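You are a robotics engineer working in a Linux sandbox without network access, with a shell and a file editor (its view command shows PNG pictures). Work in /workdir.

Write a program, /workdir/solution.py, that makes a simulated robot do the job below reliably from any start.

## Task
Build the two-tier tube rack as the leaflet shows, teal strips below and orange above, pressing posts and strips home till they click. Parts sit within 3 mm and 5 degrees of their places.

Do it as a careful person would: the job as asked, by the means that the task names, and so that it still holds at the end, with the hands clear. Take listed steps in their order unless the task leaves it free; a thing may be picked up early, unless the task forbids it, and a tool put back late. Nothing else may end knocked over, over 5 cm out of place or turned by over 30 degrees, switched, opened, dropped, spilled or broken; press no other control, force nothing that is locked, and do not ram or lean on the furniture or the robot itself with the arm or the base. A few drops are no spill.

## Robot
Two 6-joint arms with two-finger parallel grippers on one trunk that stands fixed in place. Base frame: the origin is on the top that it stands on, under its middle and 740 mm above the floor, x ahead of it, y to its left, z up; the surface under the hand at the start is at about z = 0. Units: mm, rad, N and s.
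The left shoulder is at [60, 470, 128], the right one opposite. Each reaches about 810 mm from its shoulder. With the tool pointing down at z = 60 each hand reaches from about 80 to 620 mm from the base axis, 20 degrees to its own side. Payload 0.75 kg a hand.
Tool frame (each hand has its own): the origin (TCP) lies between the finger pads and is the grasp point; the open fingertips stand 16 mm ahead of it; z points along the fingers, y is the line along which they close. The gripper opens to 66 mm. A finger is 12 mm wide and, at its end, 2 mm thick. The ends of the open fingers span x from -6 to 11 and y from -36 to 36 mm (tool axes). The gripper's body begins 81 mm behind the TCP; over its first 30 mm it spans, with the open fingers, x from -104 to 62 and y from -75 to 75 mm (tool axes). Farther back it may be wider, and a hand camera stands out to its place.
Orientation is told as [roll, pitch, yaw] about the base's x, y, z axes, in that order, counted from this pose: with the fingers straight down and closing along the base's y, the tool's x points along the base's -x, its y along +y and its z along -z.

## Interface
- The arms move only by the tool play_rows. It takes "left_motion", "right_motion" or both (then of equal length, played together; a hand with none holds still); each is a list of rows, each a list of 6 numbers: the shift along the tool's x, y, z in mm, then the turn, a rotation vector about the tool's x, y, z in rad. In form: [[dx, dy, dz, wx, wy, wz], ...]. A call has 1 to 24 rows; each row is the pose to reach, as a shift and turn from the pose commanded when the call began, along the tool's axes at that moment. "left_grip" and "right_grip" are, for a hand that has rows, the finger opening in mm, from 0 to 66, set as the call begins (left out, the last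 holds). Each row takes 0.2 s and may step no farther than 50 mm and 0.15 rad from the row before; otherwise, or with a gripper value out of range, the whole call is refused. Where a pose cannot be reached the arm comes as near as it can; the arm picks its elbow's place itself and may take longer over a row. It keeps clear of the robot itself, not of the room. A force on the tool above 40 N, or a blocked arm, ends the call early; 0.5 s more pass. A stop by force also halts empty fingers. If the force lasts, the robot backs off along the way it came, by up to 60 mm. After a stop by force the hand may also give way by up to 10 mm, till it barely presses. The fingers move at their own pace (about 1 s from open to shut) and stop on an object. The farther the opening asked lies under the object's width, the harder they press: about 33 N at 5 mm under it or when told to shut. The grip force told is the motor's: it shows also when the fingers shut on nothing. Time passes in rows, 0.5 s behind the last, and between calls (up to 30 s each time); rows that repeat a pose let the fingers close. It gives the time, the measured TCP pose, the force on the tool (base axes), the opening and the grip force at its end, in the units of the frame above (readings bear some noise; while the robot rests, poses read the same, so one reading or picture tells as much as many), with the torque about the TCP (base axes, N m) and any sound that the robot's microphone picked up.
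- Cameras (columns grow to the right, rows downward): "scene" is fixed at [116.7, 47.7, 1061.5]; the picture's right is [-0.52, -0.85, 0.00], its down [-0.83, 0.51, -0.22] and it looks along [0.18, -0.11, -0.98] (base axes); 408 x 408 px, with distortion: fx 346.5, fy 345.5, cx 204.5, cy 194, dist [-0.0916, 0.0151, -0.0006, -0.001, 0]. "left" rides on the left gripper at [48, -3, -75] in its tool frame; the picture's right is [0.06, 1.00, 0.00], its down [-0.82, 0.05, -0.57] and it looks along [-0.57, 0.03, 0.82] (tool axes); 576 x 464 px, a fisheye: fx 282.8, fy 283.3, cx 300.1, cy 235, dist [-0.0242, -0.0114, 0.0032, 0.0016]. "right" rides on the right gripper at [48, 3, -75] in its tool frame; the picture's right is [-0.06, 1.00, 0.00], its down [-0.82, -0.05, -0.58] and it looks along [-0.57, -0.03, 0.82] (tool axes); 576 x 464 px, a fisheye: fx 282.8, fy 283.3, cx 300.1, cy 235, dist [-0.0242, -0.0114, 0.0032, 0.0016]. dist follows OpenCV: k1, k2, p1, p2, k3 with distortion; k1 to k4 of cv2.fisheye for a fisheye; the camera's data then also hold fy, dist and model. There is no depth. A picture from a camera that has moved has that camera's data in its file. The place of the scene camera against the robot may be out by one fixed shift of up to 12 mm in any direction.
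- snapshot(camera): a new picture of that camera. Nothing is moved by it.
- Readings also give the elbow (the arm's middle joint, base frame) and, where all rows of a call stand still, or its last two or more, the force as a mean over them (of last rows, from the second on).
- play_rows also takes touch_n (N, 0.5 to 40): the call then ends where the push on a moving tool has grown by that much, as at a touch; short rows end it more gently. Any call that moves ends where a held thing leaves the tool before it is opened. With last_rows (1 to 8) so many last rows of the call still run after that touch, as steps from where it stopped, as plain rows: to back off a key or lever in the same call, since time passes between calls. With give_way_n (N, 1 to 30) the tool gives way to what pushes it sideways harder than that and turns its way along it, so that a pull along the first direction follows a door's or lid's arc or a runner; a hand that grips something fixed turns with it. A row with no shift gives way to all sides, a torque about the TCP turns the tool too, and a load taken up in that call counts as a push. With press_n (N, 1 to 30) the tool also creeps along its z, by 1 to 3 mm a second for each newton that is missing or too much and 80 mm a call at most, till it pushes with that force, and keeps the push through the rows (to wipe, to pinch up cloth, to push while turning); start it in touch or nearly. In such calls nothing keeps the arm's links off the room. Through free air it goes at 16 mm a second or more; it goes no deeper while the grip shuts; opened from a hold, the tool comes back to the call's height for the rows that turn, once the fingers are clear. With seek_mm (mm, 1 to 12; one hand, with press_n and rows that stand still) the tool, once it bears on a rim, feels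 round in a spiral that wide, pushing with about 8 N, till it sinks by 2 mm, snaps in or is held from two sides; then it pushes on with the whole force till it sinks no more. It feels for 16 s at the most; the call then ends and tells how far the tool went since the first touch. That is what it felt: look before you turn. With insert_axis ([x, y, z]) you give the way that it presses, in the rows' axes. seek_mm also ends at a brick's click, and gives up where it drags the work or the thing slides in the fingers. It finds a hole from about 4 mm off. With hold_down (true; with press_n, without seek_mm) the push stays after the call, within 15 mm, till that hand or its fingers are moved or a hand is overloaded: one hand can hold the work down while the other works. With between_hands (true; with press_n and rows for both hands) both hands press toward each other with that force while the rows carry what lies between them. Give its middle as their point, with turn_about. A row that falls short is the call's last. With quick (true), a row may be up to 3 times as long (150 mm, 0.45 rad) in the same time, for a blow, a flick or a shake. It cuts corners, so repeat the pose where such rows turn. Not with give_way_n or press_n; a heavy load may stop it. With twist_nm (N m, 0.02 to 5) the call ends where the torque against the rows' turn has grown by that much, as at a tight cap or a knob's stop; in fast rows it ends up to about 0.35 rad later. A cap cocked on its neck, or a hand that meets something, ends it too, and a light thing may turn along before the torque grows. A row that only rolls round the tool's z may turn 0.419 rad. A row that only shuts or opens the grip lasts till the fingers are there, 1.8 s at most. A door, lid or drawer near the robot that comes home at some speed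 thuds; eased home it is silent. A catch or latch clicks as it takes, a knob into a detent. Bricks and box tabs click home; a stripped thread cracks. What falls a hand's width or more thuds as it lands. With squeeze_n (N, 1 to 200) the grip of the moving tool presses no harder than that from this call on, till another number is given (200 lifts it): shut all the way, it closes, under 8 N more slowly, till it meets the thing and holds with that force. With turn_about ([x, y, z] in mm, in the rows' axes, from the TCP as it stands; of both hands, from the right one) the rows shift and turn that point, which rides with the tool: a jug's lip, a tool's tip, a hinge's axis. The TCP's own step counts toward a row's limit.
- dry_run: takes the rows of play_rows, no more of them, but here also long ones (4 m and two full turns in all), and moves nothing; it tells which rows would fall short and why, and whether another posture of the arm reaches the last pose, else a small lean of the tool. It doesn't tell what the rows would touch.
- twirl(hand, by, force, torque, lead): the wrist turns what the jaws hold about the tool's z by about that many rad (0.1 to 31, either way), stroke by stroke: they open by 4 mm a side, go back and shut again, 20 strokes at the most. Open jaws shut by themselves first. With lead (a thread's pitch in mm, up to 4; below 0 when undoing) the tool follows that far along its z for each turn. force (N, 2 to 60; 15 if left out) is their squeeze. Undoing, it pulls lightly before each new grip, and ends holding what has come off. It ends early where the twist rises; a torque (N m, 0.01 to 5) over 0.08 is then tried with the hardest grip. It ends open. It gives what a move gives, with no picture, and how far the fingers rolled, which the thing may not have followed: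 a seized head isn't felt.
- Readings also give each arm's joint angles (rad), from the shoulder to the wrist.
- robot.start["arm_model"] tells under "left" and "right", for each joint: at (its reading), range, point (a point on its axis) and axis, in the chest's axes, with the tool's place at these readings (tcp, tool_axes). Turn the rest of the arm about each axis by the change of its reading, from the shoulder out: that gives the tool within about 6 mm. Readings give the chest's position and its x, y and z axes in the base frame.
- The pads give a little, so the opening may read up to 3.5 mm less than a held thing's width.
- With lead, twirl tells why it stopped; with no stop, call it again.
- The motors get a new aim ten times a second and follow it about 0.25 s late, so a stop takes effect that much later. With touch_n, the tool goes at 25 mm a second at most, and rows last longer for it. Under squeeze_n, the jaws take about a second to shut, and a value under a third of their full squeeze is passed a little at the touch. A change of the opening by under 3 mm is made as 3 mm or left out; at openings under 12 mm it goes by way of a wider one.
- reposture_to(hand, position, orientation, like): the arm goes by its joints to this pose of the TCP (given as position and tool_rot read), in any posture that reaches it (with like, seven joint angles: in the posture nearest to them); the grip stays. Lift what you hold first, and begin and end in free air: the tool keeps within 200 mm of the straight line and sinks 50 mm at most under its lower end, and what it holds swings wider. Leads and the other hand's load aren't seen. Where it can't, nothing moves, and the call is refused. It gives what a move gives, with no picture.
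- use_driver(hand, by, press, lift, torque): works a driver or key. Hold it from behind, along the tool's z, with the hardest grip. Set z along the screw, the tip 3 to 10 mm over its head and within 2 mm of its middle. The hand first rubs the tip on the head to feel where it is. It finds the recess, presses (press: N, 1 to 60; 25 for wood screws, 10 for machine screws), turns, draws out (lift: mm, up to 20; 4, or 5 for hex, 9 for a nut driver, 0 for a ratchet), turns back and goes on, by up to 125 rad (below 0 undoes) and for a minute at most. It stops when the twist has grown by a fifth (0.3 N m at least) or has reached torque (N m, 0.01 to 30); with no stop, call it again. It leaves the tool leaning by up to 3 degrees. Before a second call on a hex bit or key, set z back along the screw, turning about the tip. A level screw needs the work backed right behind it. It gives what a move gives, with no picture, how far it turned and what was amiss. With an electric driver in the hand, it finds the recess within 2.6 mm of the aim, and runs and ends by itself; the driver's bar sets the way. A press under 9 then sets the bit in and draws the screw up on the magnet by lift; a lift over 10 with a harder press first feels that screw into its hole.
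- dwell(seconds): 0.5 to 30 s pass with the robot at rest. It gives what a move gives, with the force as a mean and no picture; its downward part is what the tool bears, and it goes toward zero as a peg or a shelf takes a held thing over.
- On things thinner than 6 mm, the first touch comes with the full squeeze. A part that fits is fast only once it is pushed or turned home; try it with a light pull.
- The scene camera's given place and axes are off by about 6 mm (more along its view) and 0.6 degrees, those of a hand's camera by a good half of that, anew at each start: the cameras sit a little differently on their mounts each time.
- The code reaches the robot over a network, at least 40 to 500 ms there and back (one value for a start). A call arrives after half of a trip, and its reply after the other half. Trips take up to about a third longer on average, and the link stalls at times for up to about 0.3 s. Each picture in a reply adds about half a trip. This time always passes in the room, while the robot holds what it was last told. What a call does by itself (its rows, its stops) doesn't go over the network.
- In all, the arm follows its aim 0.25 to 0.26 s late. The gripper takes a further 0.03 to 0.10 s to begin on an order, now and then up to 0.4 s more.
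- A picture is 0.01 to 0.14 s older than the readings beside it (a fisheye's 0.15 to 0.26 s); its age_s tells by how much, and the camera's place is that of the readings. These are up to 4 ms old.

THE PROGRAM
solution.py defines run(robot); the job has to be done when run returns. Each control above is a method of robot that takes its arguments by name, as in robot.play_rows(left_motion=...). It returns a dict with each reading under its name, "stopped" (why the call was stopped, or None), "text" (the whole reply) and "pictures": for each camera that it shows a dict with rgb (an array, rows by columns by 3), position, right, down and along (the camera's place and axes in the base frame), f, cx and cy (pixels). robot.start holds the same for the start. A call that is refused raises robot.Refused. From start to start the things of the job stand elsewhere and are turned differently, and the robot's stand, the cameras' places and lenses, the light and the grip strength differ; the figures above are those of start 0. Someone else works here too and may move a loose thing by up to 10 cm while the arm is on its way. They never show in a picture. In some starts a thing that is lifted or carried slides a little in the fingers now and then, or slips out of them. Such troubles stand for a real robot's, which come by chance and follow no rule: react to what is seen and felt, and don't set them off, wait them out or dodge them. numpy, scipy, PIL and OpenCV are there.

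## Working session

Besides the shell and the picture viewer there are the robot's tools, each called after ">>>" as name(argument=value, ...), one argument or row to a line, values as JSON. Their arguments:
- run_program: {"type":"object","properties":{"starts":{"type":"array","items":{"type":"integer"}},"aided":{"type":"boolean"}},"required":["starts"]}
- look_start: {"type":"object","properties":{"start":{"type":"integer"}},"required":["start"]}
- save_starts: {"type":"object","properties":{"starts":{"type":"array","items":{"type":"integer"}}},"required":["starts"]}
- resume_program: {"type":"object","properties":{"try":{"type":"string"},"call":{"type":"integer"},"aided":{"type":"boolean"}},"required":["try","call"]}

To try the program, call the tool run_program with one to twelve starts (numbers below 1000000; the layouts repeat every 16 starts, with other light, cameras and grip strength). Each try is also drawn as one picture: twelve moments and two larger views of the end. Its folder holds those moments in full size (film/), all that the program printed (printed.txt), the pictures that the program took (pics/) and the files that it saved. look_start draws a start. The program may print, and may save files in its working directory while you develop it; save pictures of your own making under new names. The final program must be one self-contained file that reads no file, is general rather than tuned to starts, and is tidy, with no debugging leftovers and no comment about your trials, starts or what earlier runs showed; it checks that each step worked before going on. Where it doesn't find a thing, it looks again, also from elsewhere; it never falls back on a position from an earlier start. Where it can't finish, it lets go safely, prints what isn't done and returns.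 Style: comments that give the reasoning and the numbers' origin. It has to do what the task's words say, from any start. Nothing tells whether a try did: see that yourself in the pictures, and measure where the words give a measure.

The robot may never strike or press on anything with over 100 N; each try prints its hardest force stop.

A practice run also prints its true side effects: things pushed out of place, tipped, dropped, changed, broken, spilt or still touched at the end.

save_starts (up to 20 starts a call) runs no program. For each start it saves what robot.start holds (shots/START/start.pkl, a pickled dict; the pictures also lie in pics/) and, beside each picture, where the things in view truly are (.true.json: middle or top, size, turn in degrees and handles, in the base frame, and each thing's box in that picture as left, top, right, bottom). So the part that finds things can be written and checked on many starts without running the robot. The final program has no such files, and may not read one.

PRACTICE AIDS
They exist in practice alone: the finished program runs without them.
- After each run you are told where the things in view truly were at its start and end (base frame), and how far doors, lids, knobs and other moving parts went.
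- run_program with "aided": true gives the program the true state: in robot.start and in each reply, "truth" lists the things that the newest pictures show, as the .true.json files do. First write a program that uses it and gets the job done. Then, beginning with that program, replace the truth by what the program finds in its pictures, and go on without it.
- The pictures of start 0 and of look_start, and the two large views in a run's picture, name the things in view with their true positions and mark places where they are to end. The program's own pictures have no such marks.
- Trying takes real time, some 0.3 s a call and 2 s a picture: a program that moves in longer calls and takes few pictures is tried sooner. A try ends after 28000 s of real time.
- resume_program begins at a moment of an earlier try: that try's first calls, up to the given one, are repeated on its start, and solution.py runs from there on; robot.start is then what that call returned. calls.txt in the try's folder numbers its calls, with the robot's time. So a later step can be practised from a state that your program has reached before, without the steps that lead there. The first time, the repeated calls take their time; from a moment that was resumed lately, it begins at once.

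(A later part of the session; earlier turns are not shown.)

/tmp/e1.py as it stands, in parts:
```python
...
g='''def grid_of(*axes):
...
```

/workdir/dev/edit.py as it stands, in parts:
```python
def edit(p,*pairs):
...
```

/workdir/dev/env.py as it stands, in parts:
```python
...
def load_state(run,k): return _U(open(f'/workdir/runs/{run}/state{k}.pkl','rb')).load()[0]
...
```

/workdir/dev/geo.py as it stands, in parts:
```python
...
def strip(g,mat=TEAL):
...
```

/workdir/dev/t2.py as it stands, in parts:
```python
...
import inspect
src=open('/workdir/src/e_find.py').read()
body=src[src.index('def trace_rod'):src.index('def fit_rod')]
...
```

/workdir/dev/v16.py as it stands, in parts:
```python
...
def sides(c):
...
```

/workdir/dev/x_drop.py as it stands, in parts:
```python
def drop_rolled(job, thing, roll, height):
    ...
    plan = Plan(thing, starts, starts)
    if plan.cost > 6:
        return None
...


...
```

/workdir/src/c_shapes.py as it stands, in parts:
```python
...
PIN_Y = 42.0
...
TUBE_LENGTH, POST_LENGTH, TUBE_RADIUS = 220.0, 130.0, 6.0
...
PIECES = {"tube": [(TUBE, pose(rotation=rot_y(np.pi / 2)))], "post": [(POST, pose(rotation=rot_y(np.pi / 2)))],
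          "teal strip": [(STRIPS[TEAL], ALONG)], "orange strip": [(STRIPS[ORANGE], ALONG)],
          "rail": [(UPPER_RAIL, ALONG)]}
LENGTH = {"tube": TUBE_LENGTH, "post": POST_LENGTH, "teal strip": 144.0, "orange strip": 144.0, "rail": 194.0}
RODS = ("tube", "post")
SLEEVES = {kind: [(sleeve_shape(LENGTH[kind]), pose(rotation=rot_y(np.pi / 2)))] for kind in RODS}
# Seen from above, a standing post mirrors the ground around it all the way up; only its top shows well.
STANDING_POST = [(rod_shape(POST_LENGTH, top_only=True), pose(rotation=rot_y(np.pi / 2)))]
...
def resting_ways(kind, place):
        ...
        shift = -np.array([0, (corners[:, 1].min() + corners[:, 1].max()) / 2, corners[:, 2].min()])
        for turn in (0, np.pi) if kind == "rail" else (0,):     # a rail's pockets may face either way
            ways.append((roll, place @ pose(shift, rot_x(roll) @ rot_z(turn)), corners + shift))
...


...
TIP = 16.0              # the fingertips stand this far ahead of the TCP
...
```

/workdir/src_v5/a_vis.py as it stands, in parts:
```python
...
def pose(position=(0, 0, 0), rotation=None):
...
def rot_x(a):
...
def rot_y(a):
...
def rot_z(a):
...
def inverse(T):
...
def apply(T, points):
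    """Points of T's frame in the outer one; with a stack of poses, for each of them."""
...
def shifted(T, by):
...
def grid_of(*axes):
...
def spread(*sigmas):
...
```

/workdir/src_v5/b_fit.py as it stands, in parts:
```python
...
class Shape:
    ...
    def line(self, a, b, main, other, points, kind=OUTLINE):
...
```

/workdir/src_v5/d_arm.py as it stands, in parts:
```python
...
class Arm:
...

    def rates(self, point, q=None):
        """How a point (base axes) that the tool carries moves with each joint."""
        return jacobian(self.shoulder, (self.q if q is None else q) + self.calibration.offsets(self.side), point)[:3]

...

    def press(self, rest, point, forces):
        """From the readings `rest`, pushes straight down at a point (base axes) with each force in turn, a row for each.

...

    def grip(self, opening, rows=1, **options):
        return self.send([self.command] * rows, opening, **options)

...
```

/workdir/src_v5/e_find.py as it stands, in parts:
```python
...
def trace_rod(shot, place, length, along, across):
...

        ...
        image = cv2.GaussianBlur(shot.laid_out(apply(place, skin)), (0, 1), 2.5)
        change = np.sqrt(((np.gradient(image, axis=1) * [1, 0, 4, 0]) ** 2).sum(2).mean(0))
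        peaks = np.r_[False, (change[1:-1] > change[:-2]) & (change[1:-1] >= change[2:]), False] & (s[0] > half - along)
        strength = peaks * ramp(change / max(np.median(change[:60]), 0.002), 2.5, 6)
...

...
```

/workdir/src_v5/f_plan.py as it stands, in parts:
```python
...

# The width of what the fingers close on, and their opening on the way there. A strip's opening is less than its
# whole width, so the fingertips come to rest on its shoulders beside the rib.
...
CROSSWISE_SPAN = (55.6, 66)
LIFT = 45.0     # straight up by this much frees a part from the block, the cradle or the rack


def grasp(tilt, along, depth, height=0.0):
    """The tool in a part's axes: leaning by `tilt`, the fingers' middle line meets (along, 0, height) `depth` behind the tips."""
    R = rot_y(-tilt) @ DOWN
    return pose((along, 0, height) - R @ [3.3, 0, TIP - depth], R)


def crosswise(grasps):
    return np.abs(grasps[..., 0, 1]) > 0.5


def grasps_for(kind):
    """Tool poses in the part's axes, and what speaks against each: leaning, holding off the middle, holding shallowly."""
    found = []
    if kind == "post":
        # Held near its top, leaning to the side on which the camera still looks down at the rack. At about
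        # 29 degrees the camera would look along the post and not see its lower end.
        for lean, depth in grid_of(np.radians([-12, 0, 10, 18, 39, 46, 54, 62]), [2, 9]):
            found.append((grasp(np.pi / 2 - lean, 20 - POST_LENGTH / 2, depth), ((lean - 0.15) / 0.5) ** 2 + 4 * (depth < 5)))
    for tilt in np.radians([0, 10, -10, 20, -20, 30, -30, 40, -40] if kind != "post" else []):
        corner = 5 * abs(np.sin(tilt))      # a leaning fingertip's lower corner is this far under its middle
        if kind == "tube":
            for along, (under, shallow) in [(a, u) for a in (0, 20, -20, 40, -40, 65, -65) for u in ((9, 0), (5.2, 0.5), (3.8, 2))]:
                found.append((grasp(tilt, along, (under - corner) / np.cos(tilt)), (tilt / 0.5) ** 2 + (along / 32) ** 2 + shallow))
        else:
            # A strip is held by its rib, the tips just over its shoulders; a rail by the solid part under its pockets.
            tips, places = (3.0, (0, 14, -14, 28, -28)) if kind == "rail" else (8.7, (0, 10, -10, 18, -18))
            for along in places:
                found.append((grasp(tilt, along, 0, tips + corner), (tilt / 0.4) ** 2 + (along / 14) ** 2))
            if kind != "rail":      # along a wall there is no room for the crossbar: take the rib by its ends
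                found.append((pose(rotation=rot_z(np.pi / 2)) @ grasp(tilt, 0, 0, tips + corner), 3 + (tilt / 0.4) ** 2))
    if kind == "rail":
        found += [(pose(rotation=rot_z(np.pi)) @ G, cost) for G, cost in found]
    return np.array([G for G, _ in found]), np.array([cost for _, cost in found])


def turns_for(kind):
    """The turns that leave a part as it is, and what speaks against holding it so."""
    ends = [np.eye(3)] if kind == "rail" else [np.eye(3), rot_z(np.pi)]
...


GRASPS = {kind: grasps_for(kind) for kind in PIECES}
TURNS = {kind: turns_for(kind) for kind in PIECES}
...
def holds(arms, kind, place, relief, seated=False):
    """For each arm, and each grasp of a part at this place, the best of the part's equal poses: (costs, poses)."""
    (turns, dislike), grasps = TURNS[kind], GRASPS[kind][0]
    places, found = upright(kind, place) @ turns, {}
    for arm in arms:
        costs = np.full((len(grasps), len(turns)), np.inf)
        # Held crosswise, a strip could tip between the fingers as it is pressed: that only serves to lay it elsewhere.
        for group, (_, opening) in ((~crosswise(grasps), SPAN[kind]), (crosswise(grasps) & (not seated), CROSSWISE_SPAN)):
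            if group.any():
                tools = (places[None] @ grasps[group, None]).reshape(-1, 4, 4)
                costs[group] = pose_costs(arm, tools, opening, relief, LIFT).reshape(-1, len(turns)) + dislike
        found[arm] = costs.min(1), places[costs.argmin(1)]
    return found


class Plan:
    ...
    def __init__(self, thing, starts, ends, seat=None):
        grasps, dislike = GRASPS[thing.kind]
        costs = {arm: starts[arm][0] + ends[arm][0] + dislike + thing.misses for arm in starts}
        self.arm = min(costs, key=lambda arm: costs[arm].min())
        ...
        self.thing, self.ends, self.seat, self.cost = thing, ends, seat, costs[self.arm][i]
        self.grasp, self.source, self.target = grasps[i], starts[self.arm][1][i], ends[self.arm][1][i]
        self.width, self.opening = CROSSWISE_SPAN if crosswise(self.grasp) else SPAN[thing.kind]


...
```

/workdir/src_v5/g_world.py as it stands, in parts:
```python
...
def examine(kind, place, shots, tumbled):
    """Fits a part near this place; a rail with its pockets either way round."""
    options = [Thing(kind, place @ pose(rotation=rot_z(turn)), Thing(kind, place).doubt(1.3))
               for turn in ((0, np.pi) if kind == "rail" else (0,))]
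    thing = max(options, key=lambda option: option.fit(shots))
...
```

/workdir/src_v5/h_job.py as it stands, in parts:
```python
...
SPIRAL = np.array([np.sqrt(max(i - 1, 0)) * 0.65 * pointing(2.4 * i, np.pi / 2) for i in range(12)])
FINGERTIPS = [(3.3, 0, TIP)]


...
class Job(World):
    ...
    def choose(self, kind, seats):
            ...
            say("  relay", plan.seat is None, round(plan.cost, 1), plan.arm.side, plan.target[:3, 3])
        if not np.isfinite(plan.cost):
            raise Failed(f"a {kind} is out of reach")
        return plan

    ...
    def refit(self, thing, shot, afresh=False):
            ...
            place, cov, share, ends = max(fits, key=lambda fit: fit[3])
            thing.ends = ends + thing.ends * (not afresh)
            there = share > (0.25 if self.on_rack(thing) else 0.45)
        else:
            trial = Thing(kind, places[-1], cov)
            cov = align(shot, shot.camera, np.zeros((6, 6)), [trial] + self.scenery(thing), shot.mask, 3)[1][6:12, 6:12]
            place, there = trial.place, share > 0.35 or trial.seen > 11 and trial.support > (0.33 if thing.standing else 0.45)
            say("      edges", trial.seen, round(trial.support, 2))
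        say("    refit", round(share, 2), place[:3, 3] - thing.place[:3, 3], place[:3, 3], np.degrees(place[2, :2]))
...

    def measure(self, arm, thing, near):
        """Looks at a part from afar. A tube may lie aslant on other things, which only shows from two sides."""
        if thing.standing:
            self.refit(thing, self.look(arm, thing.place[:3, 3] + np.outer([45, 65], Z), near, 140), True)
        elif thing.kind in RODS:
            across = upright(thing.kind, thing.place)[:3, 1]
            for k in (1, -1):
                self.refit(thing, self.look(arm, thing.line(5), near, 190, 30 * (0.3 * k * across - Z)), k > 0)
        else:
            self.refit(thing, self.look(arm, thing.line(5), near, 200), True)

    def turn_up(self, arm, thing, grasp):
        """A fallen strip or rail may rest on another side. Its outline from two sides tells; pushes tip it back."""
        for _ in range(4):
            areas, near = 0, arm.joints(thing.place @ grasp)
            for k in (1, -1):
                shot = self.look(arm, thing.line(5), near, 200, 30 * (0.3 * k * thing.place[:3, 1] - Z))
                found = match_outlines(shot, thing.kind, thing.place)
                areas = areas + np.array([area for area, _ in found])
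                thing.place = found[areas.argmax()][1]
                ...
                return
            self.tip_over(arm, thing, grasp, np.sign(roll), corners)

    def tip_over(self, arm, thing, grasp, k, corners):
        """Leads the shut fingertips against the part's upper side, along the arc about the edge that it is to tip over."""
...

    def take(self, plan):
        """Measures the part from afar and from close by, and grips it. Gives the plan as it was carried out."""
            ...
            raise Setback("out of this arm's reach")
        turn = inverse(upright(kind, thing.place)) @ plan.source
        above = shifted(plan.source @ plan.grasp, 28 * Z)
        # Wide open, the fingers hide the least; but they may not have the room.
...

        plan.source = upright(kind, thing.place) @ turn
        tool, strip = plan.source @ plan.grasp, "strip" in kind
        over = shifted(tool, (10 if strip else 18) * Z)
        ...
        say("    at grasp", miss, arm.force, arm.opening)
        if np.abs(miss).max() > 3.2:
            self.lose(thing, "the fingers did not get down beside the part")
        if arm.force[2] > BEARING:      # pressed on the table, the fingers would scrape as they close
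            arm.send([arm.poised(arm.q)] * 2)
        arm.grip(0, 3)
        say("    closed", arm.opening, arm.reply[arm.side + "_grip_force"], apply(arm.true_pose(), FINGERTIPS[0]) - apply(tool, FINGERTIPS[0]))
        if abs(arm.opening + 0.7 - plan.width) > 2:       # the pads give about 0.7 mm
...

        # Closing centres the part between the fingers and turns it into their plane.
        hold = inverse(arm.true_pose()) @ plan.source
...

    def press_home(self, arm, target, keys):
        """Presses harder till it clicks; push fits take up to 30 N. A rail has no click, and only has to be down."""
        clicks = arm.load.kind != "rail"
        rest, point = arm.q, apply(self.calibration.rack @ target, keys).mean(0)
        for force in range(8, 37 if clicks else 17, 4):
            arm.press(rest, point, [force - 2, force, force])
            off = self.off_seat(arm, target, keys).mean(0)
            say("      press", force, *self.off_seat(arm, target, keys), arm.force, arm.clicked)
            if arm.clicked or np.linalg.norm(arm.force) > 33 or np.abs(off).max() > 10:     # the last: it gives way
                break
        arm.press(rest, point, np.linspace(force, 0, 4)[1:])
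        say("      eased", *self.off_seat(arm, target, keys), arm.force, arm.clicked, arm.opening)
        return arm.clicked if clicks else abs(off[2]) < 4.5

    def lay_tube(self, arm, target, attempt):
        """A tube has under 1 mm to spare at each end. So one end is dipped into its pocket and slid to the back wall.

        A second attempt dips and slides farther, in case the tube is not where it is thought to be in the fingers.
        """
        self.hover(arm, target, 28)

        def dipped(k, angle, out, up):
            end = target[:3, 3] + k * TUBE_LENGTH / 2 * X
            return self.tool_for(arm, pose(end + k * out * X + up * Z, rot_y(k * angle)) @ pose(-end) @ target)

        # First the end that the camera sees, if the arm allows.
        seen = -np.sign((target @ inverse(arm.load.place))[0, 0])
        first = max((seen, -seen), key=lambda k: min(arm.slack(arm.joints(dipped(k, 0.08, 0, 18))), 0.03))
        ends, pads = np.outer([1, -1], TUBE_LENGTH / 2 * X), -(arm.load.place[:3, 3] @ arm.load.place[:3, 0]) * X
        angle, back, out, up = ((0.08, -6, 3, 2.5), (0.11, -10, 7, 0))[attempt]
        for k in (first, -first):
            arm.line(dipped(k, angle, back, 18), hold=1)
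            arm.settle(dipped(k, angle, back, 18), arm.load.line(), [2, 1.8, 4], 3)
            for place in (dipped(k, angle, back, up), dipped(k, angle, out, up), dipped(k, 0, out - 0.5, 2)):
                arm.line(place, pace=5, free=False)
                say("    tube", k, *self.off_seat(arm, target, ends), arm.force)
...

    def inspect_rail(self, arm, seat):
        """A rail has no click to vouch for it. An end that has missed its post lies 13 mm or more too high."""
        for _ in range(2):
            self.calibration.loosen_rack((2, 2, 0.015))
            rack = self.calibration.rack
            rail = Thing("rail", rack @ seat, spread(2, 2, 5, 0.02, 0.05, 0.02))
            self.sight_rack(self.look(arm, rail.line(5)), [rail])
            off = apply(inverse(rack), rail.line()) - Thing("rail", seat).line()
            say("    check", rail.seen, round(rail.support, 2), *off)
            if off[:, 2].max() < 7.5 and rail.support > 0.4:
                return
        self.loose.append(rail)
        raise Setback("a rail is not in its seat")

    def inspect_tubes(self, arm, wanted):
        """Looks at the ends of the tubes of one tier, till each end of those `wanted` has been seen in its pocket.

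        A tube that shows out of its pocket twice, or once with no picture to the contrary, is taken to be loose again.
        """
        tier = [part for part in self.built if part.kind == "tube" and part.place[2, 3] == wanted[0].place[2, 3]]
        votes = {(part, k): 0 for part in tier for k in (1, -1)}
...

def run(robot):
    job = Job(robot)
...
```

```bash
cd /workdir; python3 - <<'E'
exec(open('/workdir/dev/edit.py').read())
edit('e_find.py',("""        change = np.sqrt(((np.gradient(image, axis=1) * [1, 0, 4, 0]) ** 2).sum(2).mean(0))
""","""        # The mean of roots plays down a change in the narrow highlight alone.
        change = np.sqrt(np.linalg.norm(np.gradient(image, axis=1) * [1, 0, 4, 0], axis=2)).mean(0) ** 2
"""))
s=open('src/f_plan.py').read()
a=s.index('# The width of what the fingers close on'); b=s.index('def turns_for')
s=s[:a]+'''LIFT = 45.0     # straight up by this much frees a part from the block, the cradle or the rack


def grasp(tilt, along, depth, height=0.0):
    """The tool in a part's axes: leaning by `tilt`, the fingers' middle line meets (along, 0, height) `depth` behind the tips."""
    R = rot_y(-tilt) @ DOWN
    return pose((along, 0, height) - R @ [3.3, 0, TIP - depth], R)


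def post_grasps():
    """A standing post is held near its top, the hand leaning to the side on which the camera still looks down at
    the rack. At about 29 degrees the camera would look along the post and not see its lower end."""
    for lean, depth in grid_of(np.radians([-12, 0, 10, 18, 39, 46, 54, 62]), [2, 9]):
        yield grasp(np.pi / 2 - lean, 20 - POST_LENGTH / 2, depth), ((lean - 0.15) / 0.5) ** 2 + 4 * (depth < 5), 12, 26, True


def bar_grasps(kind):
    """Beyond 40 degrees of lean, the gripper's body would meet the table."""
    for tilt in np.radians([0, 10, -10, 20, -20, 30, -30, 40, -40]):
        corner = 5 * abs(np.sin(tilt))      # a leaning fingertip's lower corner is this far under its middle
        lean = (tilt / (0.5 if kind == "tube" else 0.4)) ** 2
        if kind == "tube":
            for along, (under, shallow) in product((0, 20, -20, 40, -40, 65, -65), ((9, 0), (5.2, 0.5), (3.8, 2))):
                yield grasp(tilt, along, (under - corner) / np.cos(tilt)), lean + (along / 32) ** 2 + shallow, 12, 24, True
        elif kind == "rail":    # by the solid part under its pockets
            for along, turn in product((0, 14, -14, 28, -28, 50, -50, 68, -68), (0, np.pi)):
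                yield (pose(rotation=rot_z(turn)) @ grasp(tilt, along, 0, 3 + corner), lean + min((along / 14) ** 2, 5),
                       19.9, 33, abs(along) < 30)
        else:
            # By the rib, with an opening of less than the whole width: the tips come to rest on the shoulders beside it.
            for along in (0, 10, -10, 18, -18):
                yield grasp(tilt, along, 0, 8.7 + corner), lean + (along / 14) ** 2, 11.2, 16.5, True
            # Where there is no room for that: by the ends of the rib, or by a flat end of the strip.
            yield pose(rotation=rot_z(np.pi / 2)) @ grasp(tilt, 0, 0, 8.7 + corner), lean + 3, 55.6, 66, False
            for along in (45, -45, 64, -64):
                yield grasp(tilt, along, 0, 1.5 + corner), lean + 4, 19.9, 33, False


class Grasps:
    """The ways to hold a kind of part: the tool's poses in its axes; what speaks against each (leaning, holding off
    the middle, holding shallowly); the width held and the opening on the way there; and whether the hold is firm
    enough to seat the part, or only serves to lay it elsewhere."""

    def __init__(self, kind):
        ways = post_grasps() if kind == "post" else bar_grasps(kind)
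        self.poses, self.dislike, self.widths, self.openings, self.firm = map(np.array, zip(*ways))


'''+s[b:]
open('src/f_plan.py','w').write(s)
edit('f_plan.py',("GRASPS = {kind: grasps_for(kind) for kind in PIECES}","GRASPS = {kind: Grasps(kind) for kind in PIECES}"),
(("    (turns, dislike), grasps = TURNS[kind], GRASPS[kind][0]","        found[arm] = costs.min(1)"),'''    (turns, dislike), grasps = TURNS[kind], GRASPS[kind]
    places, found = upright(kind, place) @ turns, {}
    for arm in arms:
        costs = np.full((len(grasps.poses), len(turns)), np.inf)
        for opening in set(grasps.openings):
            group = (grasps.openings == opening) & (grasps.firm | (not seated))
            if group.any():
                tools = (places[None] @ grasps.poses[group, None]).reshape(-1, 4, 4)
                costs[group] = pose_costs(arm, tools, opening, relief, LIFT).reshape(-1, len(turns)) + dislike
'''),
("""        grasps, dislike = GRASPS[thing.kind]
        costs = {arm: starts[arm][0] + ends[arm][0] + dislike + thing.misses for arm in starts}""","""        grasps = GRASPS[thing.kind]
        costs = {arm: starts[arm][0] + ends[arm][0] + grasps.dislike + thing.misses for arm in starts}"""),
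("= grasps[i], starts","= grasps.poses[i], starts"),
("        self.width, self.opening = CROSSWISE_SPAN if crosswise(self.grasp) else SPAN[thing.kind]","        self.width, self.opening = grasps.widths[i], grasps.openings[i]"))
E
cat dev/edit.py; head -20 src/a_vis.py; grep -n "GRASPS\|SPAN\|crosswise" src/*.py | cut -c1-140; sed -n '/^def holds/,/^class Plan/p' src/f_plan.py
```

```text
def edit(p,*pairs):
    p='/workdir/src/'+p; s=open(p).read()
    for a,b in pairs:
        key=a[0] if isinstance(a,tuple) else a
        if s.count(key)!=1: print('!!! NOT APPLIED',p,repr(key[:70]),s.count(key)); continue
        if isinstance(a,tuple):
            i=s.index(a[0]); j=s.index(a[1],i) if a[1] else len(s); s=s[:i]+b+s[j:]
        else: s=s.replace(a,b)
    open(p,'w').write(s)
import cv2
import numpy as np
from scipy.optimize import linear_sum_assignment
from scipy.spatial.transform import Rotation


# ---------------------------------------------------------------- poses

def pose(position=(0, 0, 0), rotation=None):
    T = np.eye(4)
    T[:3, 3] = position
    if rotation is not None:
        T[:3, :3] = rotation
    return T


def rot_x(a):
    return np.array([[1, 0, 0], [0, np.cos(a), -np.sin(a)], [0, np.sin(a), np.cos(a)]])


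src/f_plan.py:190:GRASPS = {kind: Grasps(kind) for kind in PIECES}
src/f_plan.py:205:    (turns, dislike), grasps = TURNS[kind], GRASPS[kind]
src/f_plan.py:222:        grasps = GRASPS[thing.kind]
src/h_job.py:175:        thing.misses = thing.misses + 3 * (GRASPS[kind][0][:, :3, 2] @ plan.grasp[:3, 2] > 0.99)
def holds(arms, kind, place, relief, seated=False):
    """For each arm, and each grasp of a part at this place, the best of the part's equal poses: (costs, poses)."""
    (turns, dislike), grasps = TURNS[kind], GRASPS[kind]
    places, found = upright(kind, place) @ turns, {}
    for arm in arms:
        costs = np.full((len(grasps.poses), len(turns)), np.inf)
        for opening in set(grasps.openings):
            group = (grasps.openings == opening) & (grasps.firm | (not seated))
            if group.any():
                tools = (places[None] @ grasps.poses[group, None]).reshape(-1, 4, 4)
                costs[group] = pose_costs(arm, tools, opening, relief, LIFT).reshape(-1, len(turns)) + dislike
        found[arm] = costs.min(1), places[costs.argmin(1)]
    return found


class Plan:
```

```bash
cd /workdir; python3 - <<'E'
exec(open('/workdir/dev/edit.py').read())
edit('a_vis.py',("import cv2\n","from itertools import product\n\nimport cv2\n"))
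edit('f_plan.py',("grasp(tilt, along, 0, 1.5 + corner), lean + 4","grasp(tilt, along, 0, 3 + corner), lean + 4"))
edit('h_job.py',("GRASPS[kind][0][:, :3, 2]","GRASPS[kind].poses[:, :3, 2]"))
E
cat > dev/t4.py <<'E'
exec(open('/workdir/dev/env.py').read())
say=lambda *a:None
rng=np.random.default_rng(0)
runs=[r.split('/')[-1] for r in sorted(glob.glob('runs/019_*')+glob.glob('runs/022_*'))]
out=[]
for step,kind in ((5,'orange strip'),(4,'tube'),(3,'rail'),(1,'teal strip')):
    R=[]
    for r in runs:
        try: job=load_state(r,step)
        except FileNotFoundError: continue
        for thing in job.stock(kind):
            if job.cradled(thing): continue
            relief=job.relief(thing); n=0
            for _ in range(60):
                place=shifted(thing.place,rng.uniform(30,100)*pointing(rng.uniform(0,6.3),np.pi/2)); place[2,3]=6*(kind=='tube')
                place=upright(kind,place)
                fp=grid_of(np.linspace(-0.5, 0.5, 17) * thing.length, [-12, 12], [0])
                if relief.depths((apply(place,fp)*[1,1,0])[None])[1][0]>0: continue
                h=holds(job.arms,kind,place,relief); g=GRASPS[kind]
                c=np.min([h[a][0] for a in h],0)+g.dislike
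                old=g.firm|(g.openings==66)
                R.append((c[old].min(),c.min(),*place[:2,3],np.degrees(np.arctan2(place[1,0],place[0,0])),*job.calibration.rack[:2,3],int(r[9:]))); n+=1
                if n==6: break
    R=np.array(R); print(kind,len(R),'old>18',(R[:,0]>18).mean().round(3),'inf',np.isinf(R[:,0]).mean().round(3),'new>18',(R[:,1]>18).mean().round(3),'inf',np.isinf(R[:,1]).mean().round(3))
    print(R[R[:,1]>18][:12].round())
E
python3 dev/t4.py
```

```text
orange strip 204 old>18 0.02 inf 0.0 new>18 0.005 inf 0.0
[[ 31.  31. 543.  -9.  93. 406.  -9.  60.]]
tube 94 old>18 0.0 inf 0.0 new>18 0.0 inf 0.0
[]
rail 207 old>18 0.0 inf 0.0 new>18 0.0 inf 0.0
[]
teal strip 241 old>18 0.0 inf 0.0 new>18 0.0 inf 0.0
[]
```

```bash
cd /workdir; python3 - <<'E'
exec(open('/workdir/dev/edit.py').read())
edit('d_arm.py',(("    def press(self, rest, point, forces):","    def grip("),'''    def press(self, point, home, most, deepest):
        """Presses a point of the tool's frame straight down, harder and harder up to `most` N, and eases off again.

        It ends at a click, or where the point gives way: `deepest` mm under its home, or 10 mm aside. Gives how far
        from its home the point was then. The joints are springs: each is commanded past its reading by its share
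        of the load, so the hand stays put.
        """
        rest, give = self.poised(self.q), -self.rates(home)[2] / self.STIFFNESS
        for force in range(8, most + 1, 4):
            self.send(rest + np.outer([force - 2, force, force], give))
            off = apply(self.true_pose(), point) - home
            say("      press", force, off, self.force, self.clicked)
            if self.clicked or np.linalg.norm(self.force) > 33 or off[2] < -deepest or np.abs(off[:2]).max() > 10:
                break
        self.send(rest + np.outer(np.linspace(force, 0, 4)[1:], give))
        say("      eased", self.force, self.clicked, self.opening)
        return off

'''),
("""    def rates(self, point, q=None):
        \"\"\"How a point (base axes) that the tool carries moves with each joint.\"\"\"
        return jacobian(self.shoulder, (self.q if q is None else q) + self.calibration.offsets(self.side), point)[:3]""",
"""    def rates(self, point):
        \"\"\"How a point (base axes) that the tool carries moves with each joint.\"\"\"
        return jacobian(self.shoulder, self.q + self.calibration.offsets(self.side), point)[:3]"""))
edit('h_job.py',(("    def press_home(","    def lay_tube("),'''    def press_home(self, arm, target, keys):
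        """Presses till it clicks; push fits take up to 30 N. A rail has no click, and only has to be down."""
        kind, point, home = arm.load.kind, apply(arm.load.place, keys).mean(0), apply(self.calibration.rack @ target, keys).mean(0)
        if kind == "rail":
            return abs(arm.press(point, home, 16, 10)[2]) < 4.5
        off = arm.press(point, home, 36, 3.5 if kind == "post" else 10)
        if kind == "post" and not arm.clicked and off[2] < -3.5:
            self.press_top(arm, target)
            return True
        return arm.clicked

    def press_top(self, arm, seat):
        """In a weak grip a post slides before it clicks. It is left in its socket, and the shut fingers press on its top."""
        post, R = Thing("post", self.calibration.rack @ seat), arm.true_pose()[:3, :3]
        tip = FINGERTIPS[0] - 5 * np.clip(3 * R[2, 0], -1, 1) * X       # of leaning fingertips, the lower corner
        self.release(arm)
        self.loose.append(post)

        def over(height):
            return pose(post.line()[1] + height * Z - R @ tip, R)

        for _ in range(3):
            arm.line(over(25), grip=66, hold=4)
            self.refit(post, arm.snapshot(), True)      # till it is home, it leans in its socket
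            arm.grip(0)
            arm.line(over(7), hold=1)
            arm.settle(over(7), [tip], [1, 1, 2.5], 5)
            arm.sink(post.line()[1], 13)
            off = arm.press(tip, post.line()[1], 36, 5)
            self.lift(arm, 20)
            if arm.clicked or np.abs(off).max() < 4:    # having borne the whole force, it is home in any case
                return self.loose.remove(post)
        raise Setback("a post does not click")

'''),
(("            trial = Thing(kind, places[-1], cov)","            place, there = trial.place"),'''            # A rail's pockets face the other way if that explains clearly more edges.
            trials = [Thing(kind, places[-1] @ pose(rotation=rot_z(turn)), cov) for turn in FACINGS[kind]]
            for trial in trials:
                trial.cov = align(shot, shot.camera, np.zeros((6, 6)), [trial] + self.scenery(thing), shot.mask, 3)[1][6:12, 6:12]
            trial = trials[-1] if trials[-1].evidence > 1.1 * trials[0].evidence else trials[0]
            cov = trial.cov
'''),
("""            say("      edges", trial.seen, round(trial.support, 2))""","""            say("      edges", trial.seen, *[round(t.support, 2) for t in trials])"""),
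("""            thing.ends = ends + thing.ends * (not afresh)
""","""            place[2, 3] = max(place[2, 3], TUBE_RADIUS - 3)       # on the table, but for the readings' errors
            thing.ends = ends + thing.ends * (not afresh)
"""),
(("    def measure(self","    def turn_up("),'''    def measure(self, arm, thing, near):
        """Looks at a part from afar; once more if it has moved, for then the picture may not show all of it.

        A tube may lie aslant on other things, which only shows from two sides.
        """
        for _ in range(3):
            before = thing.place[:3, 3].copy()
            if thing.standing:
                self.refit(thing, self.look(arm, before + np.outer([45, 65], Z), near, 140), True)
            elif thing.kind in RODS:
                across = upright(thing.kind, thing.place)[:3, 1]
                for k in (1, -1):
                    self.refit(thing, self.look(arm, thing.line(5), near, 190, 30 * (0.3 * k * across - Z)), k > 0)
            else:
                self.refit(thing, self.look(arm, thing.line(5), near, 200), True)
            if np.linalg.norm(thing.place[:3, 3] - before) < 20:
                break

'''),
("            self.tip_over(arm, thing, grasp, np.sign(roll), corners)","            self.tip_over(arm, thing, np.sign(roll), corners)"),
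(("    def tip_over(","    def take("),'''    def tip_over(self, arm, thing, k, corners):
        """Turns a part over its lower edge on the side k. A strip is pushed there by its upper side, with the fingers
        shut and leaning back, for they flare. A rail would only slide: it is pinched by a pin, and the hand turns with it."""
        rail, side = thing.kind == "rail", corners[:, 1].max()
        pivot = k * (k * corners[corners[:, 2] < 0.5, 1]).max() * Y
        if rail:
            touches, opening, sweep = [(x, -k * (side + 3.5), 4.5) for x in (PIN_Y, -PIN_Y)], 28, 1.2
            hands = [rot_x(k * lean) @ rot_z(turn) @ DOWN for lean in (0.5, 0.35, 0.65) for turn in (np.pi / 2, -np.pi / 2)]
        else:
            height = corners[:, 2].max() - 4.5
            touches, opening, sweep = [(0, -k * side, height)], 0, np.arctan2(side + k * pivot[1], height) + 0.45
            hands = [rot_x(k * lean) @ rot_z(turn) @ DOWN for lean in (0.4, 0.2, 0) for turn in (0, np.pi)]
        steps = [(-8 * k * Y, np.eye(3))] + [(2.5 * rail * angle * Z, rot_x(-k * angle)) for angle in np.linspace(0, sweep, 8)]
        ways = np.array([[thing.place @ pose(pivot + shift + turn @ (touch - pivot), turn @ R if rail else R) @ pose(-FINGERTIPS[0])
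                          for shift, turn in steps] for R in hands for touch in touches])
        costs = pose_costs(arm, ways.reshape(-1, 4, 4), opening, self.relief(thing), 20).reshape(len(ways), -1).max(1)
        say("    tipping", costs)
        if costs.min() > TIGHTEST:
            raise Setback(f"there is no room to turn a {thing.kind} upright")
        tools = ways[(costs + np.linspace(0, 1, len(ways))).argmin()]
        over = shifted(tools[0], 22 * Z)
        self.travel(arm, arm.joints(over), hold=2, grip=opening)
        arm.settle(over, FINGERTIPS, [2, 2, 4], 3)
        for tool in tools[:1 + rail]:
            arm.line(tool, pace=8, hold=1, free=False)
            arm.settle(tool, FINGERTIPS, [2, 2, 1.5], 3, BEARING)
        if rail:
            arm.grip(0, 4)
        say("    pinched", arm.opening, apply(inverse(thing.place), apply(arm.true_pose(), FINGERTIPS[0])))
        arm.follow(arm.joints(tools[1:]), hold=1, free=False)
        say("    tipped", apply(inverse(thing.place), apply(arm.true_pose(), FINGERTIPS[0])), arm.force)
        if rail:
            arm.grip(opening, 2)
        self.lift(arm)
        thing.place = thing.place @ pose(pivot + (10 if rail else 7) * k * Y)

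'''),
("""        if not np.isfinite(plan.cost):
            raise Setback("out of this arm's reach")
""","""        if plan.cost > TIGHTEST:
            raise Setback(f"the hand has no room to take a {kind}")
"""),
("""        thing.misses = thing.misses + 3 * (GRASPS[kind].poses[:, :3, 2] @ plan.grasp[:3, 2] > 0.99)
""",""),
("""        turn = inverse(upright(kind, thing.place)) @ plan.source
""","""        thing.misses = thing.misses + 3 * (GRASPS[kind].poses[:, :3, 2] @ plan.grasp[:3, 2] > 0.99)
        turn = inverse(upright(kind, thing.place)) @ plan.source
"""),
("""        plan.source = upright(kind, thing.place) @ turn
""","""        if (upright(kind, thing.place) @ turn)[:3, 0] @ plan.source[:3, 0] < 0:
            raise Setback("a rail lies the other way round")

        plan.source = upright(kind, thing.place) @ turn
"""),
("""does not show")

        if (upright""","""does not show")
        if (upright"""),
("""        if np.abs(miss).max() > 3.2:
""","""        if np.abs(miss / [3.2, 3.2, 7 if kind == "rail" else 3.2]).max() > 1:      # a rail is tall enough to be held higher
"""),
(("        arm.grip(0, 3)\n","        # Closing centres"),'''        for _ in range(2):      # the gripper may be late
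            arm.grip(0, 3)
            say("    closed", arm.opening, arm.reply[arm.side + "_grip_force"], apply(arm.true_pose(), FINGERTIPS[0]) - apply(tool, FINGERTIPS[0]))
            if abs(arm.opening + 0.7 - plan.width) < 2:       # the pads give about 0.7 mm
                break
        else:
            arm.grip(min(plan.opening + 8, 66))
            self.lose(thing, "the fingers did not close on the part")

'''),
("FINGERTIPS = [(3.3, 0, TIP)]\n","""FINGERTIPS = np.array([(3.3, 0, TIP)])
TIGHTEST = 24.0     # the cost of a pose at which the hand would be some 50 mm deep in something
"""),
(("    def inspect_rail(","    def inspect_tubes("),'''    def inspect_rail(self, arm, seat):
        """A rail has no click to vouch for it. An end that has missed its post lies 13 mm or more too high."""
        for _ in range(2):
            self.calibration.loosen_rack((2, 2, 0.015))
            rack = self.calibration.rack
            rail, turned = [Thing("rail", rack @ seat @ pose(rotation=rot_z(turn)), spread(2, 2, 5, 0.02, 0.05, 0.02))
                            for turn in FACINGS["rail"]]
            shot = self.look(arm, rail.line(5))
            self.sight_rack(shot, [rail])
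            align(shot, shot.camera, shot.cov, [turned] + self.scenery(), shot.mask, 3)
            off = apply(inverse(rack), rail.line()) - Thing("rail", seat).line()
            say("    check", rail.seen, round(rail.support, 2), round(turned.support, 2), *off)
            if turned.evidence > 1.1 * rail.evidence:
                rail = turned
            elif off[:, 2].max() < 7.5 and rail.support > 0.4:
                return
        self.loose.append(rail)
        raise Setback("a rail is not in its seat")

'''))
edit('c_shapes.py',("""RODS = ("tube", "post")
""","""RODS = ("tube", "post")
FACINGS = {kind: (0, np.pi) if kind == "rail" else (0,) for kind in PIECES}     # a rail's pockets may face either way
"""),("for turn in (0, np.pi) if kind == \"rail\" else (0,):     # a rail's pockets may face either way","for turn in FACINGS[kind]:"))
edit('g_world.py',("""    options = [Thing(kind, place @ pose(rotation=rot_z(turn)), Thing(kind, place).doubt(1.3))
               for turn in ((0, np.pi) if kind == "rail" else (0,))]""","""    options = [Thing(kind, place @ pose(rotation=rot_z(turn)), Thing(kind, place).doubt(1.3)) for turn in FACINGS[kind]]"""))
E
sed -n '/def take/,/plan.source = upright/p' src/h_job.py; sed -n '/^class Body/,/^def visible/p' src/b_fit.py; grep -n "evidence" src/b_fit.py
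```

```text
!!! NOT APPLIED /workdir/src/h_job.py 'does not show")\n\n        if (upright' 0
    def take(self, plan):
        """Measures the part from afar and from close by, and grips it. Gives the plan as it was carried out."""
        arm, thing, kind = plan.arm, plan.thing, plan.thing.kind
        if thing.fallen and kind not in RODS:
            self.turn_up(arm, thing, inverse(thing.place) @ plan.source @ plan.grasp)
        self.measure(arm, thing, arm.joints(plan.source @ plan.grasp))
        relief = self.relief(thing)
        plan = Plan(thing, holds([arm], kind, thing.place, relief), plan.ends, plan.seat)
        if plan.cost > TIGHTEST:
            raise Setback(f"the hand has no room to take a {kind}")
        thing.misses = thing.misses + 3 * (GRASPS[kind].poses[:, :3, 2] @ plan.grasp[:3, 2] > 0.99)
        turn = inverse(upright(kind, thing.place)) @ plan.source
        above = shifted(plan.source @ plan.grasp, 28 * Z)
        # Wide open, the fingers hide the least; but they may not have the room.
        roomy = relief.depths(apply(above, hand_points(66)))[1] == 0
        self.travel(arm, arm.joints(above), hold=2, grip=66 if roomy else min(plan.opening + 12, 66))
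        self.refit(thing, arm.snapshot())
        if kind in RODS and not thing.standing and thing.ends < 3:      # of five: the close look shows only one
            self.lose(thing, f"the ends of a {kind} do not show")

        if (upright(kind, thing.place) @ turn)[:3, 0] @ plan.source[:3, 0] < 0:
            raise Setback("a rail lies the other way round")

        plan.source = upright(kind, thing.place) @ turn
class Body:
    """Shapes that move as one, with their pose and its covariance (steps as in `nudged`).

    A body that is `carried` has its pose in the camera's axes. One with no covariance stays where it
    is, and one that is not `traced` only hides others.
    """

    def __init__(self, pieces, place, cov=None, carried=False, traced=True):
        self.pieces, self.place, self.cov = pieces, place, cov
        self.carried, self.traced = carried, traced
        self.seen = self.support = self.firmness = self.evidence = 0


GREY = np.full(3, 1 / 3)
HUE = {TEAL: np.array([-1.0, 0.5, 0.5]), ORANGE: np.array([1.0, -0.3, -0.7])}


def contrast(material, behind, kind, folded):
    """The colour step expected from an edge's far side to its main face: (usable, direction or 0 for any)."""
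    step = np.zeros((len(kind), 3))
    alike = behind == material
    if material == STEEL:
        step[kind == RECESS] = GREY
        return ~folded | (kind == RECESS), step
    if material in HUE:
        step[:] = np.where(alike[:, None], GREY, HUE[material])
        return ~alike | (kind != OUTLINE), step
    if material == WHITE:
        step[:] = GREY
        return behind != STEEL, step
    if material == FINGER:
        step[:] = -GREY
        return behind != BLACK, step
    step[:] = np.where(alike[:, None], GREY, -GREY)
    for hue in HUE:
        step[behind == hue] = -HUE[hue]
    return np.where(alike, kind == RECESS, behind != STEEL), step


def visible_edges(picture, camera, bodies, mask=None, inset=BAND_INSET):
98:        self.seen = self.support = self.firmness = self.evidence = 0
280:                body.seen = body.support = body.firmness = body.evidence = 0
298:            body.place, body.seen, body.evidence = poses[1 + i], int(mine.sum()), trust[mine] @ edges["worth"][mine]
```

```bash
cd /workdir; python3 - <<'E'
exec(open('/workdir/dev/edit.py').read())
edit('h_job.py',("""do not show")

        if (upright""","""do not show")
        if (upright"""))
s=open('dev/x_drop.py').read()
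s=s[:s.index('def run(robot)')].replace("plan.cost > 6","plan.cost > 20")+'''
_press_home = Job.press_home
def press_home(self, arm, target, keys):
    if arm.load.kind != "post":
        return _press_home(self, arm, target, keys)
    arm.press(apply(arm.load.place, keys).mean(0), apply(self.calibration.rack @ target, keys).mean(0), 8, 3.5)
    if not arm.clicked:
        self.press_top(arm, target)
    return True
Job.press_home = press_home

def run(robot):
    job = Job(robot)
    job.survey()
    STEPS[:] = STEPS[2:3]
    job.build()
    rng = np.random.default_rng(int(abs(job.calibration.rack[0, 3])))
    kind = "rail"
    thing = min(job.stock(kind), key=lambda t: Plan(t, *[holds(job.arms, t.kind, t.place, job.relief(t))] * 2).cost)
    for n in range(5):
        try:
            drop_rolled(job, thing, rng.uniform(1.15, 1.45), 45)
        except Setback as e:
            say("SETBACK", e)
            job.recover()
        job.search(kind, 2)
        thing = job.stock(kind)[-1]
'''
open('dev/x_top.py','w').write(s)
E
python3 dev/build.py dev/x_top.py
```

```text
(no output)
```

>>> run_program(
  starts=[68,73,51,56],
  aided=true,
)

```text
start 68: the program ran to its end; ended at 551 s after 340 calls; force stops 0; side effects: none; picture: runs/023_start68/film.png
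truly, at the start (base frame, mm): white rack base middle [373.0, -13.0, 20.0], turned -87.0 degrees; long bright tube middle [126.0, 247.0, 6.0], turned 42.0 degrees; long bright tube middle [256.0, 292.0, 22.0], turned -110.0 degrees; long bright tube middle [285.0, 281.0, 22.0], turned -110.0 degrees; long bright tube middle [315.0, 271.0, 22.0], turned -110.0 degrees; long bright tube middle [526.0, 343.0, 14.0], turned 67.0 degrees; long bright tube middle [81.0, -200.0, 9.0], turned -43.0 degrees; long bright tube middle [166.0, -14.0, 6.0], turned 135.0 degrees; long bright tube middle [325.0, -519.0, 6.0], turned 7.0 degrees; long bright tube middle [262.0, -276.0, 22.0], turned -103.0 degrees; long bright tube middle [478.0, -288.0, 14.0], turned -180.0 degrees; black side rail middle [426.0, 308.0, 17.0], turned 2.0 degrees; black side rail middle [550.0, -463.0, 17.0], turned -146.0 degrees; short bright post middle [307.0, -426.0, 71.0], turned 85.0 degrees; short bright post middle [352.0, -430.0, 71.0], turned 85.0 degrees; short bright post middle [398.0, -434.0, 71.0], turned 85.0 degrees
truly, at the end (base frame, mm): white rack base middle [374.0, -13.0, 20.0], turned -87.0 degrees; long bright tube middle [126.0, 247.0, 6.0], turned 42.0 degrees; long bright tube middle [256.0, 292.0, 22.0], turned -110.0 degrees; long bright tube middle [285.0, 281.0, 22.0], turned -110.0 degrees; long bright tube middle [315.0, 271.0, 22.0], turned -110.0 degrees; long bright tube middle [526.0, 343.0, 14.0], turned 67.0 degrees; long bright tube middle [81.0, -200.0, 9.0], turned -43.0 degrees; long bright tube middle [166.0, -14.0, 6.0], turned 135.0 degrees; long bright tube middle [325.0, -519.0, 6.0], turned 7.0 degrees; long bright tube middle [262.0, -276.0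, 22.0], turned -103.0 degrees; long bright tube middle [478.0, -288.0, 14.0], turned -180.0 degrees; black side rail middle [426.0, 308.0, 17.0], turned 2.0 degrees; black side rail middle [517.0, -422.0, 17.0], turned 179.0 degrees; short bright post middle [466.0, -114.0, 71.0], turned 7.0 degrees; short bright post middle [292.0, -123.0, 71.0], turned 143.0 degrees; short bright post middle [281.0, 87.0, 71.0], turned 43.0 degrees

start 73: the program ran to its end; ended at 1141 s after 584 calls; force stops 2, the hardest at 42 N; side effects: tr rail0 on the floor; tr rail1 was dropped, not set down; tr rail0 was dropped, not set down; picture: runs/023_start73/film.png
truly, at the start (base frame, mm): white rack base middle [351.0, -16.0, 20.0], turned 177.0 degrees; long bright tube middle [248.0, 270.0, 22.0], turned -90.0 degrees; long bright tube middle [501.0, 226.0, 6.0], turned -88.0 degrees; long bright tube middle [310.0, 270.0, 22.0], turned -90.0 degrees; long bright tube middle [423.0, 284.0, 6.0], turned 96.0 degrees; long bright tube middle [372.0, 270.0, 22.0], turned -90.0 degrees; long bright tube middle [161.0, -185.0, 6.0], turned 95.0 degrees; long bright tube middle [214.0, -303.0, 6.0], turned -92.0 degrees; long bright tube middle [310.0, -270.0, 22.0], turned -90.0 degrees; long bright tube middle [574.0, -347.0, 6.0], turned 122.0 degrees; long bright tube middle [372.0, -270.0, 22.0], turned -90.0 degrees; black side rail middle [172.0, 262.0, 17.0], turned -174.0 degrees; black side rail middle [434.0, -289.0, 17.0], turned 2.0 degrees; short bright post middle [293.0, -483.0, 71.0], turned 106.0 degrees; short bright post middle [337.0, -471.0, 71.0], turned 106.0 degrees; short bright post middle [381.0, -459.0, 71.0], turned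 106.0 degrees
truly, at the end (base frame, mm): white rack base middle [351.0, -16.0, 20.0], turned 177.0 degrees; long bright tube middle [253.0, 269.0, 22.0], turned -88.0 degrees; long bright tube middle [501.0, 226.0, 6.0], turned -88.0 degrees; long bright tube middle [313.0, 270.0, 22.0], turned -89.0 degrees; long bright tube middle [423.0, 284.0, 6.0], turned 96.0 degrees; long bright tube middle [375.0, 271.0, 22.0], turned -89.0 degrees; long bright tube middle [161.0, -185.0, 6.0], turned 95.0 degrees; long bright tube middle [214.0, -303.0, 6.0], turned -92.0 degrees; long bright tube middle [310.0, -270.0, 22.0], turned -90.0 degrees; long bright tube middle [574.0, -347.0, 6.0], turned 122.0 degrees; long bright tube middle [372.0, -270.0, 22.0], turned -90.0 degrees; black side rail middle [-479.0, -215.0, -723.0], turned 166.0 degrees; black side rail middle [173.0, 182.0, 14.0], turned 45.0 degrees; short bright post middle [251.0, 77.0, 71.0], turned -60.0 degrees; short bright post middle [242.0, -97.0, 71.0], turned 63.0 degrees; short bright post middle [451.0, -108.0, 71.0], turned -69.0 degrees

start 51: the program ran to its end; ended at 659 s after 462 calls; force stops 3, the hardest at 40 N; side effects: none; picture: runs/023_start51/film.png
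truly, at the start (base frame, mm): white rack base middle [386.0, 9.0, 20.0], turned -87.0 degrees; long bright tube middle [252.0, 294.0, 22.0], turned -85.0 degrees; long bright tube middle [543.0, 161.0, 11.0], turned 101.0 degrees; long bright tube middle [314.0, 299.0, 22.0], turned -85.0 degrees; long bright tube middle [181.0, 180.0, 6.0], turned -77.0 degrees; long bright tube middle [375.0, 305.0, 22.0], turned -85.0 degrees; long bright tube middle [263.0, -244.0, 22.0], turned -102.0 degrees; long bright tube middle [293.0, -251.0, 22.0], turned -102.0 degrees; long bright tube middle [324.0, -257.0, 22.0], turned -102.0 degrees; long bright tube middle [486.0, -378.0, 6.0], turned -93.0 degrees; long bright tube middle [287.0, -499.0, 6.0], turned 169.0 degrees; black side rail middle [444.0, 280.0, 17.0], turned 0.0 degrees; black side rail middle [167.0, -238.0, 17.0], turned -17.0 degrees; short bright post middle [289.0, -408.0, 71.0], turned 90.0 degrees; short bright post middle [335.0, -407.0, 71.0], turned 90.0 degrees; short bright post middle [381.0, -407.0, 71.0], turned 90.0 degrees
truly, at the end (base frame, mm): white rack base middle [386.0, 9.0, 20.0], turned -87.0 degrees; long bright tube middle [252.0, 294.0, 22.0], turned -85.0 degrees; long bright tube middle [543.0, 161.0, 11.0], turned 101.0 degrees; long bright tube middle [314.0, 299.0, 22.0], turned -85.0 degrees; long bright tube middle [181.0, 180.0, 6.0], turned -77.0 degrees; long bright tube middle [375.0, 305.0, 22.0], turned -85.0 degrees; long bright tube middle [263.0, -244.0, 22.0], turned -102.0 degrees; long bright tube middle [293.0, -251.0, 22.0], turned -102.0 degrees; long bright tube middle [324.0, -257.0, 22.0], turned -102.0 degrees; long bright tube middle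 [486.0, -378.0, 6.0], turned -93.0 degrees; long bright tube middle [287.0, -499.0, 6.0], turned 169.0 degrees; black side rail middle [444.0, 280.0, 17.0], turned 0.0 degrees; black side rail middle [162.0, -250.0, 11.0], turned 132.0 degrees; short bright post middle [467.0, 119.0, 71.0], turned -167.0 degrees; short bright post middle [305.0, -100.0, 71.0], turned 137.0 degrees; short bright post middle [479.0, -91.0, 71.0], turned 13.0 degrees

start 56: the program ran to its end; ended at 772 s after 460 calls; force stops 4, the hardest at 43 N; side effects: none; picture: runs/023_start56/film.png
truly, at the start (base frame, mm): white rack base middle [355.0, -60.0, 20.0], turned -88.0 degrees; long bright tube middle [151.0, -23.0, 6.0], turned -128.0 degrees; long bright tube middle [521.0, 264.0, 6.0], turned 126.0 degrees; long bright tube middle [112.0, 175.0, 10.0], turned -127.0 degrees; long bright tube middle [275.0, 263.0, 22.0], turned -71.0 degrees; long bright tube middle [304.0, 273.0, 22.0], turned -71.0 degrees; long bright tube middle [248.0, -320.0, 22.0], turned -90.0 degrees; long bright tube middle [200.0, -418.0, 6.0], turned -95.0 degrees; long bright tube middle [524.0, -337.0, 18.0], turned 78.0 degrees; long bright tube middle [341.0, -320.0, 22.0], turned -90.0 degrees; long bright tube middle [372.0, -320.0, 22.0], turned -90.0 degrees; black side rail middle [392.0, 230.0, 17.0], turned 1.0 degrees; black side rail middle [436.0, -346.0, 17.0], turned -4.0 degrees; short bright post middle [374.0, -546.0, 71.0], turned 103.0 degrees; short bright post middle [418.0, -536.0, 71.0], turned 103.0 degrees; short bright post middle [463.0, -525.0, 71.0], turned 103.0 degrees
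truly, at the end (base frame, mm): white rack base middle [355.0, -60.0, 20.0], turned -88.0 degrees; long bright tube middle [151.0, -23.0, 6.0], turned -128.0 degrees; long bright tube middle [521.0, 264.0, 6.0], turned 126.0 degrees; long bright tube middle [112.0, 175.0, 10.0], turned -127.0 degrees; long bright tube middle [275.0, 263.0, 22.0], turned -71.0 degrees; long bright tube middle [304.0, 273.0, 22.0], turned -71.0 degrees; long bright tube middle [255.0, -317.0, 22.0], turned -94.0 degrees; long bright tube middle [212.0, -421.0, 6.0], turned -95.0 degrees; long bright tube middle [524.0, -337.0, 18.0], turned 78.0 degrees; long bright tube middle [347.0, -318.0, 22.0], turned -93.0 degrees; long bright tube middle [378.0, -320.0, 22.0], turned -93.0 degrees; black side rail middle [392.0, 230.0, 17.0], turned 1.0 degrees; black side rail middle [104.0, -163.0, 17.0], turned -89.0 degrees; short bright post middle [438.0, 48.0, 71.0], turned 165.0 degrees; short bright post middle [264.0, 41.0, 71.0], turned -52.0 degrees; short bright post middle [272.0, -168.0, 71.0], turned -134.0 degrees
```

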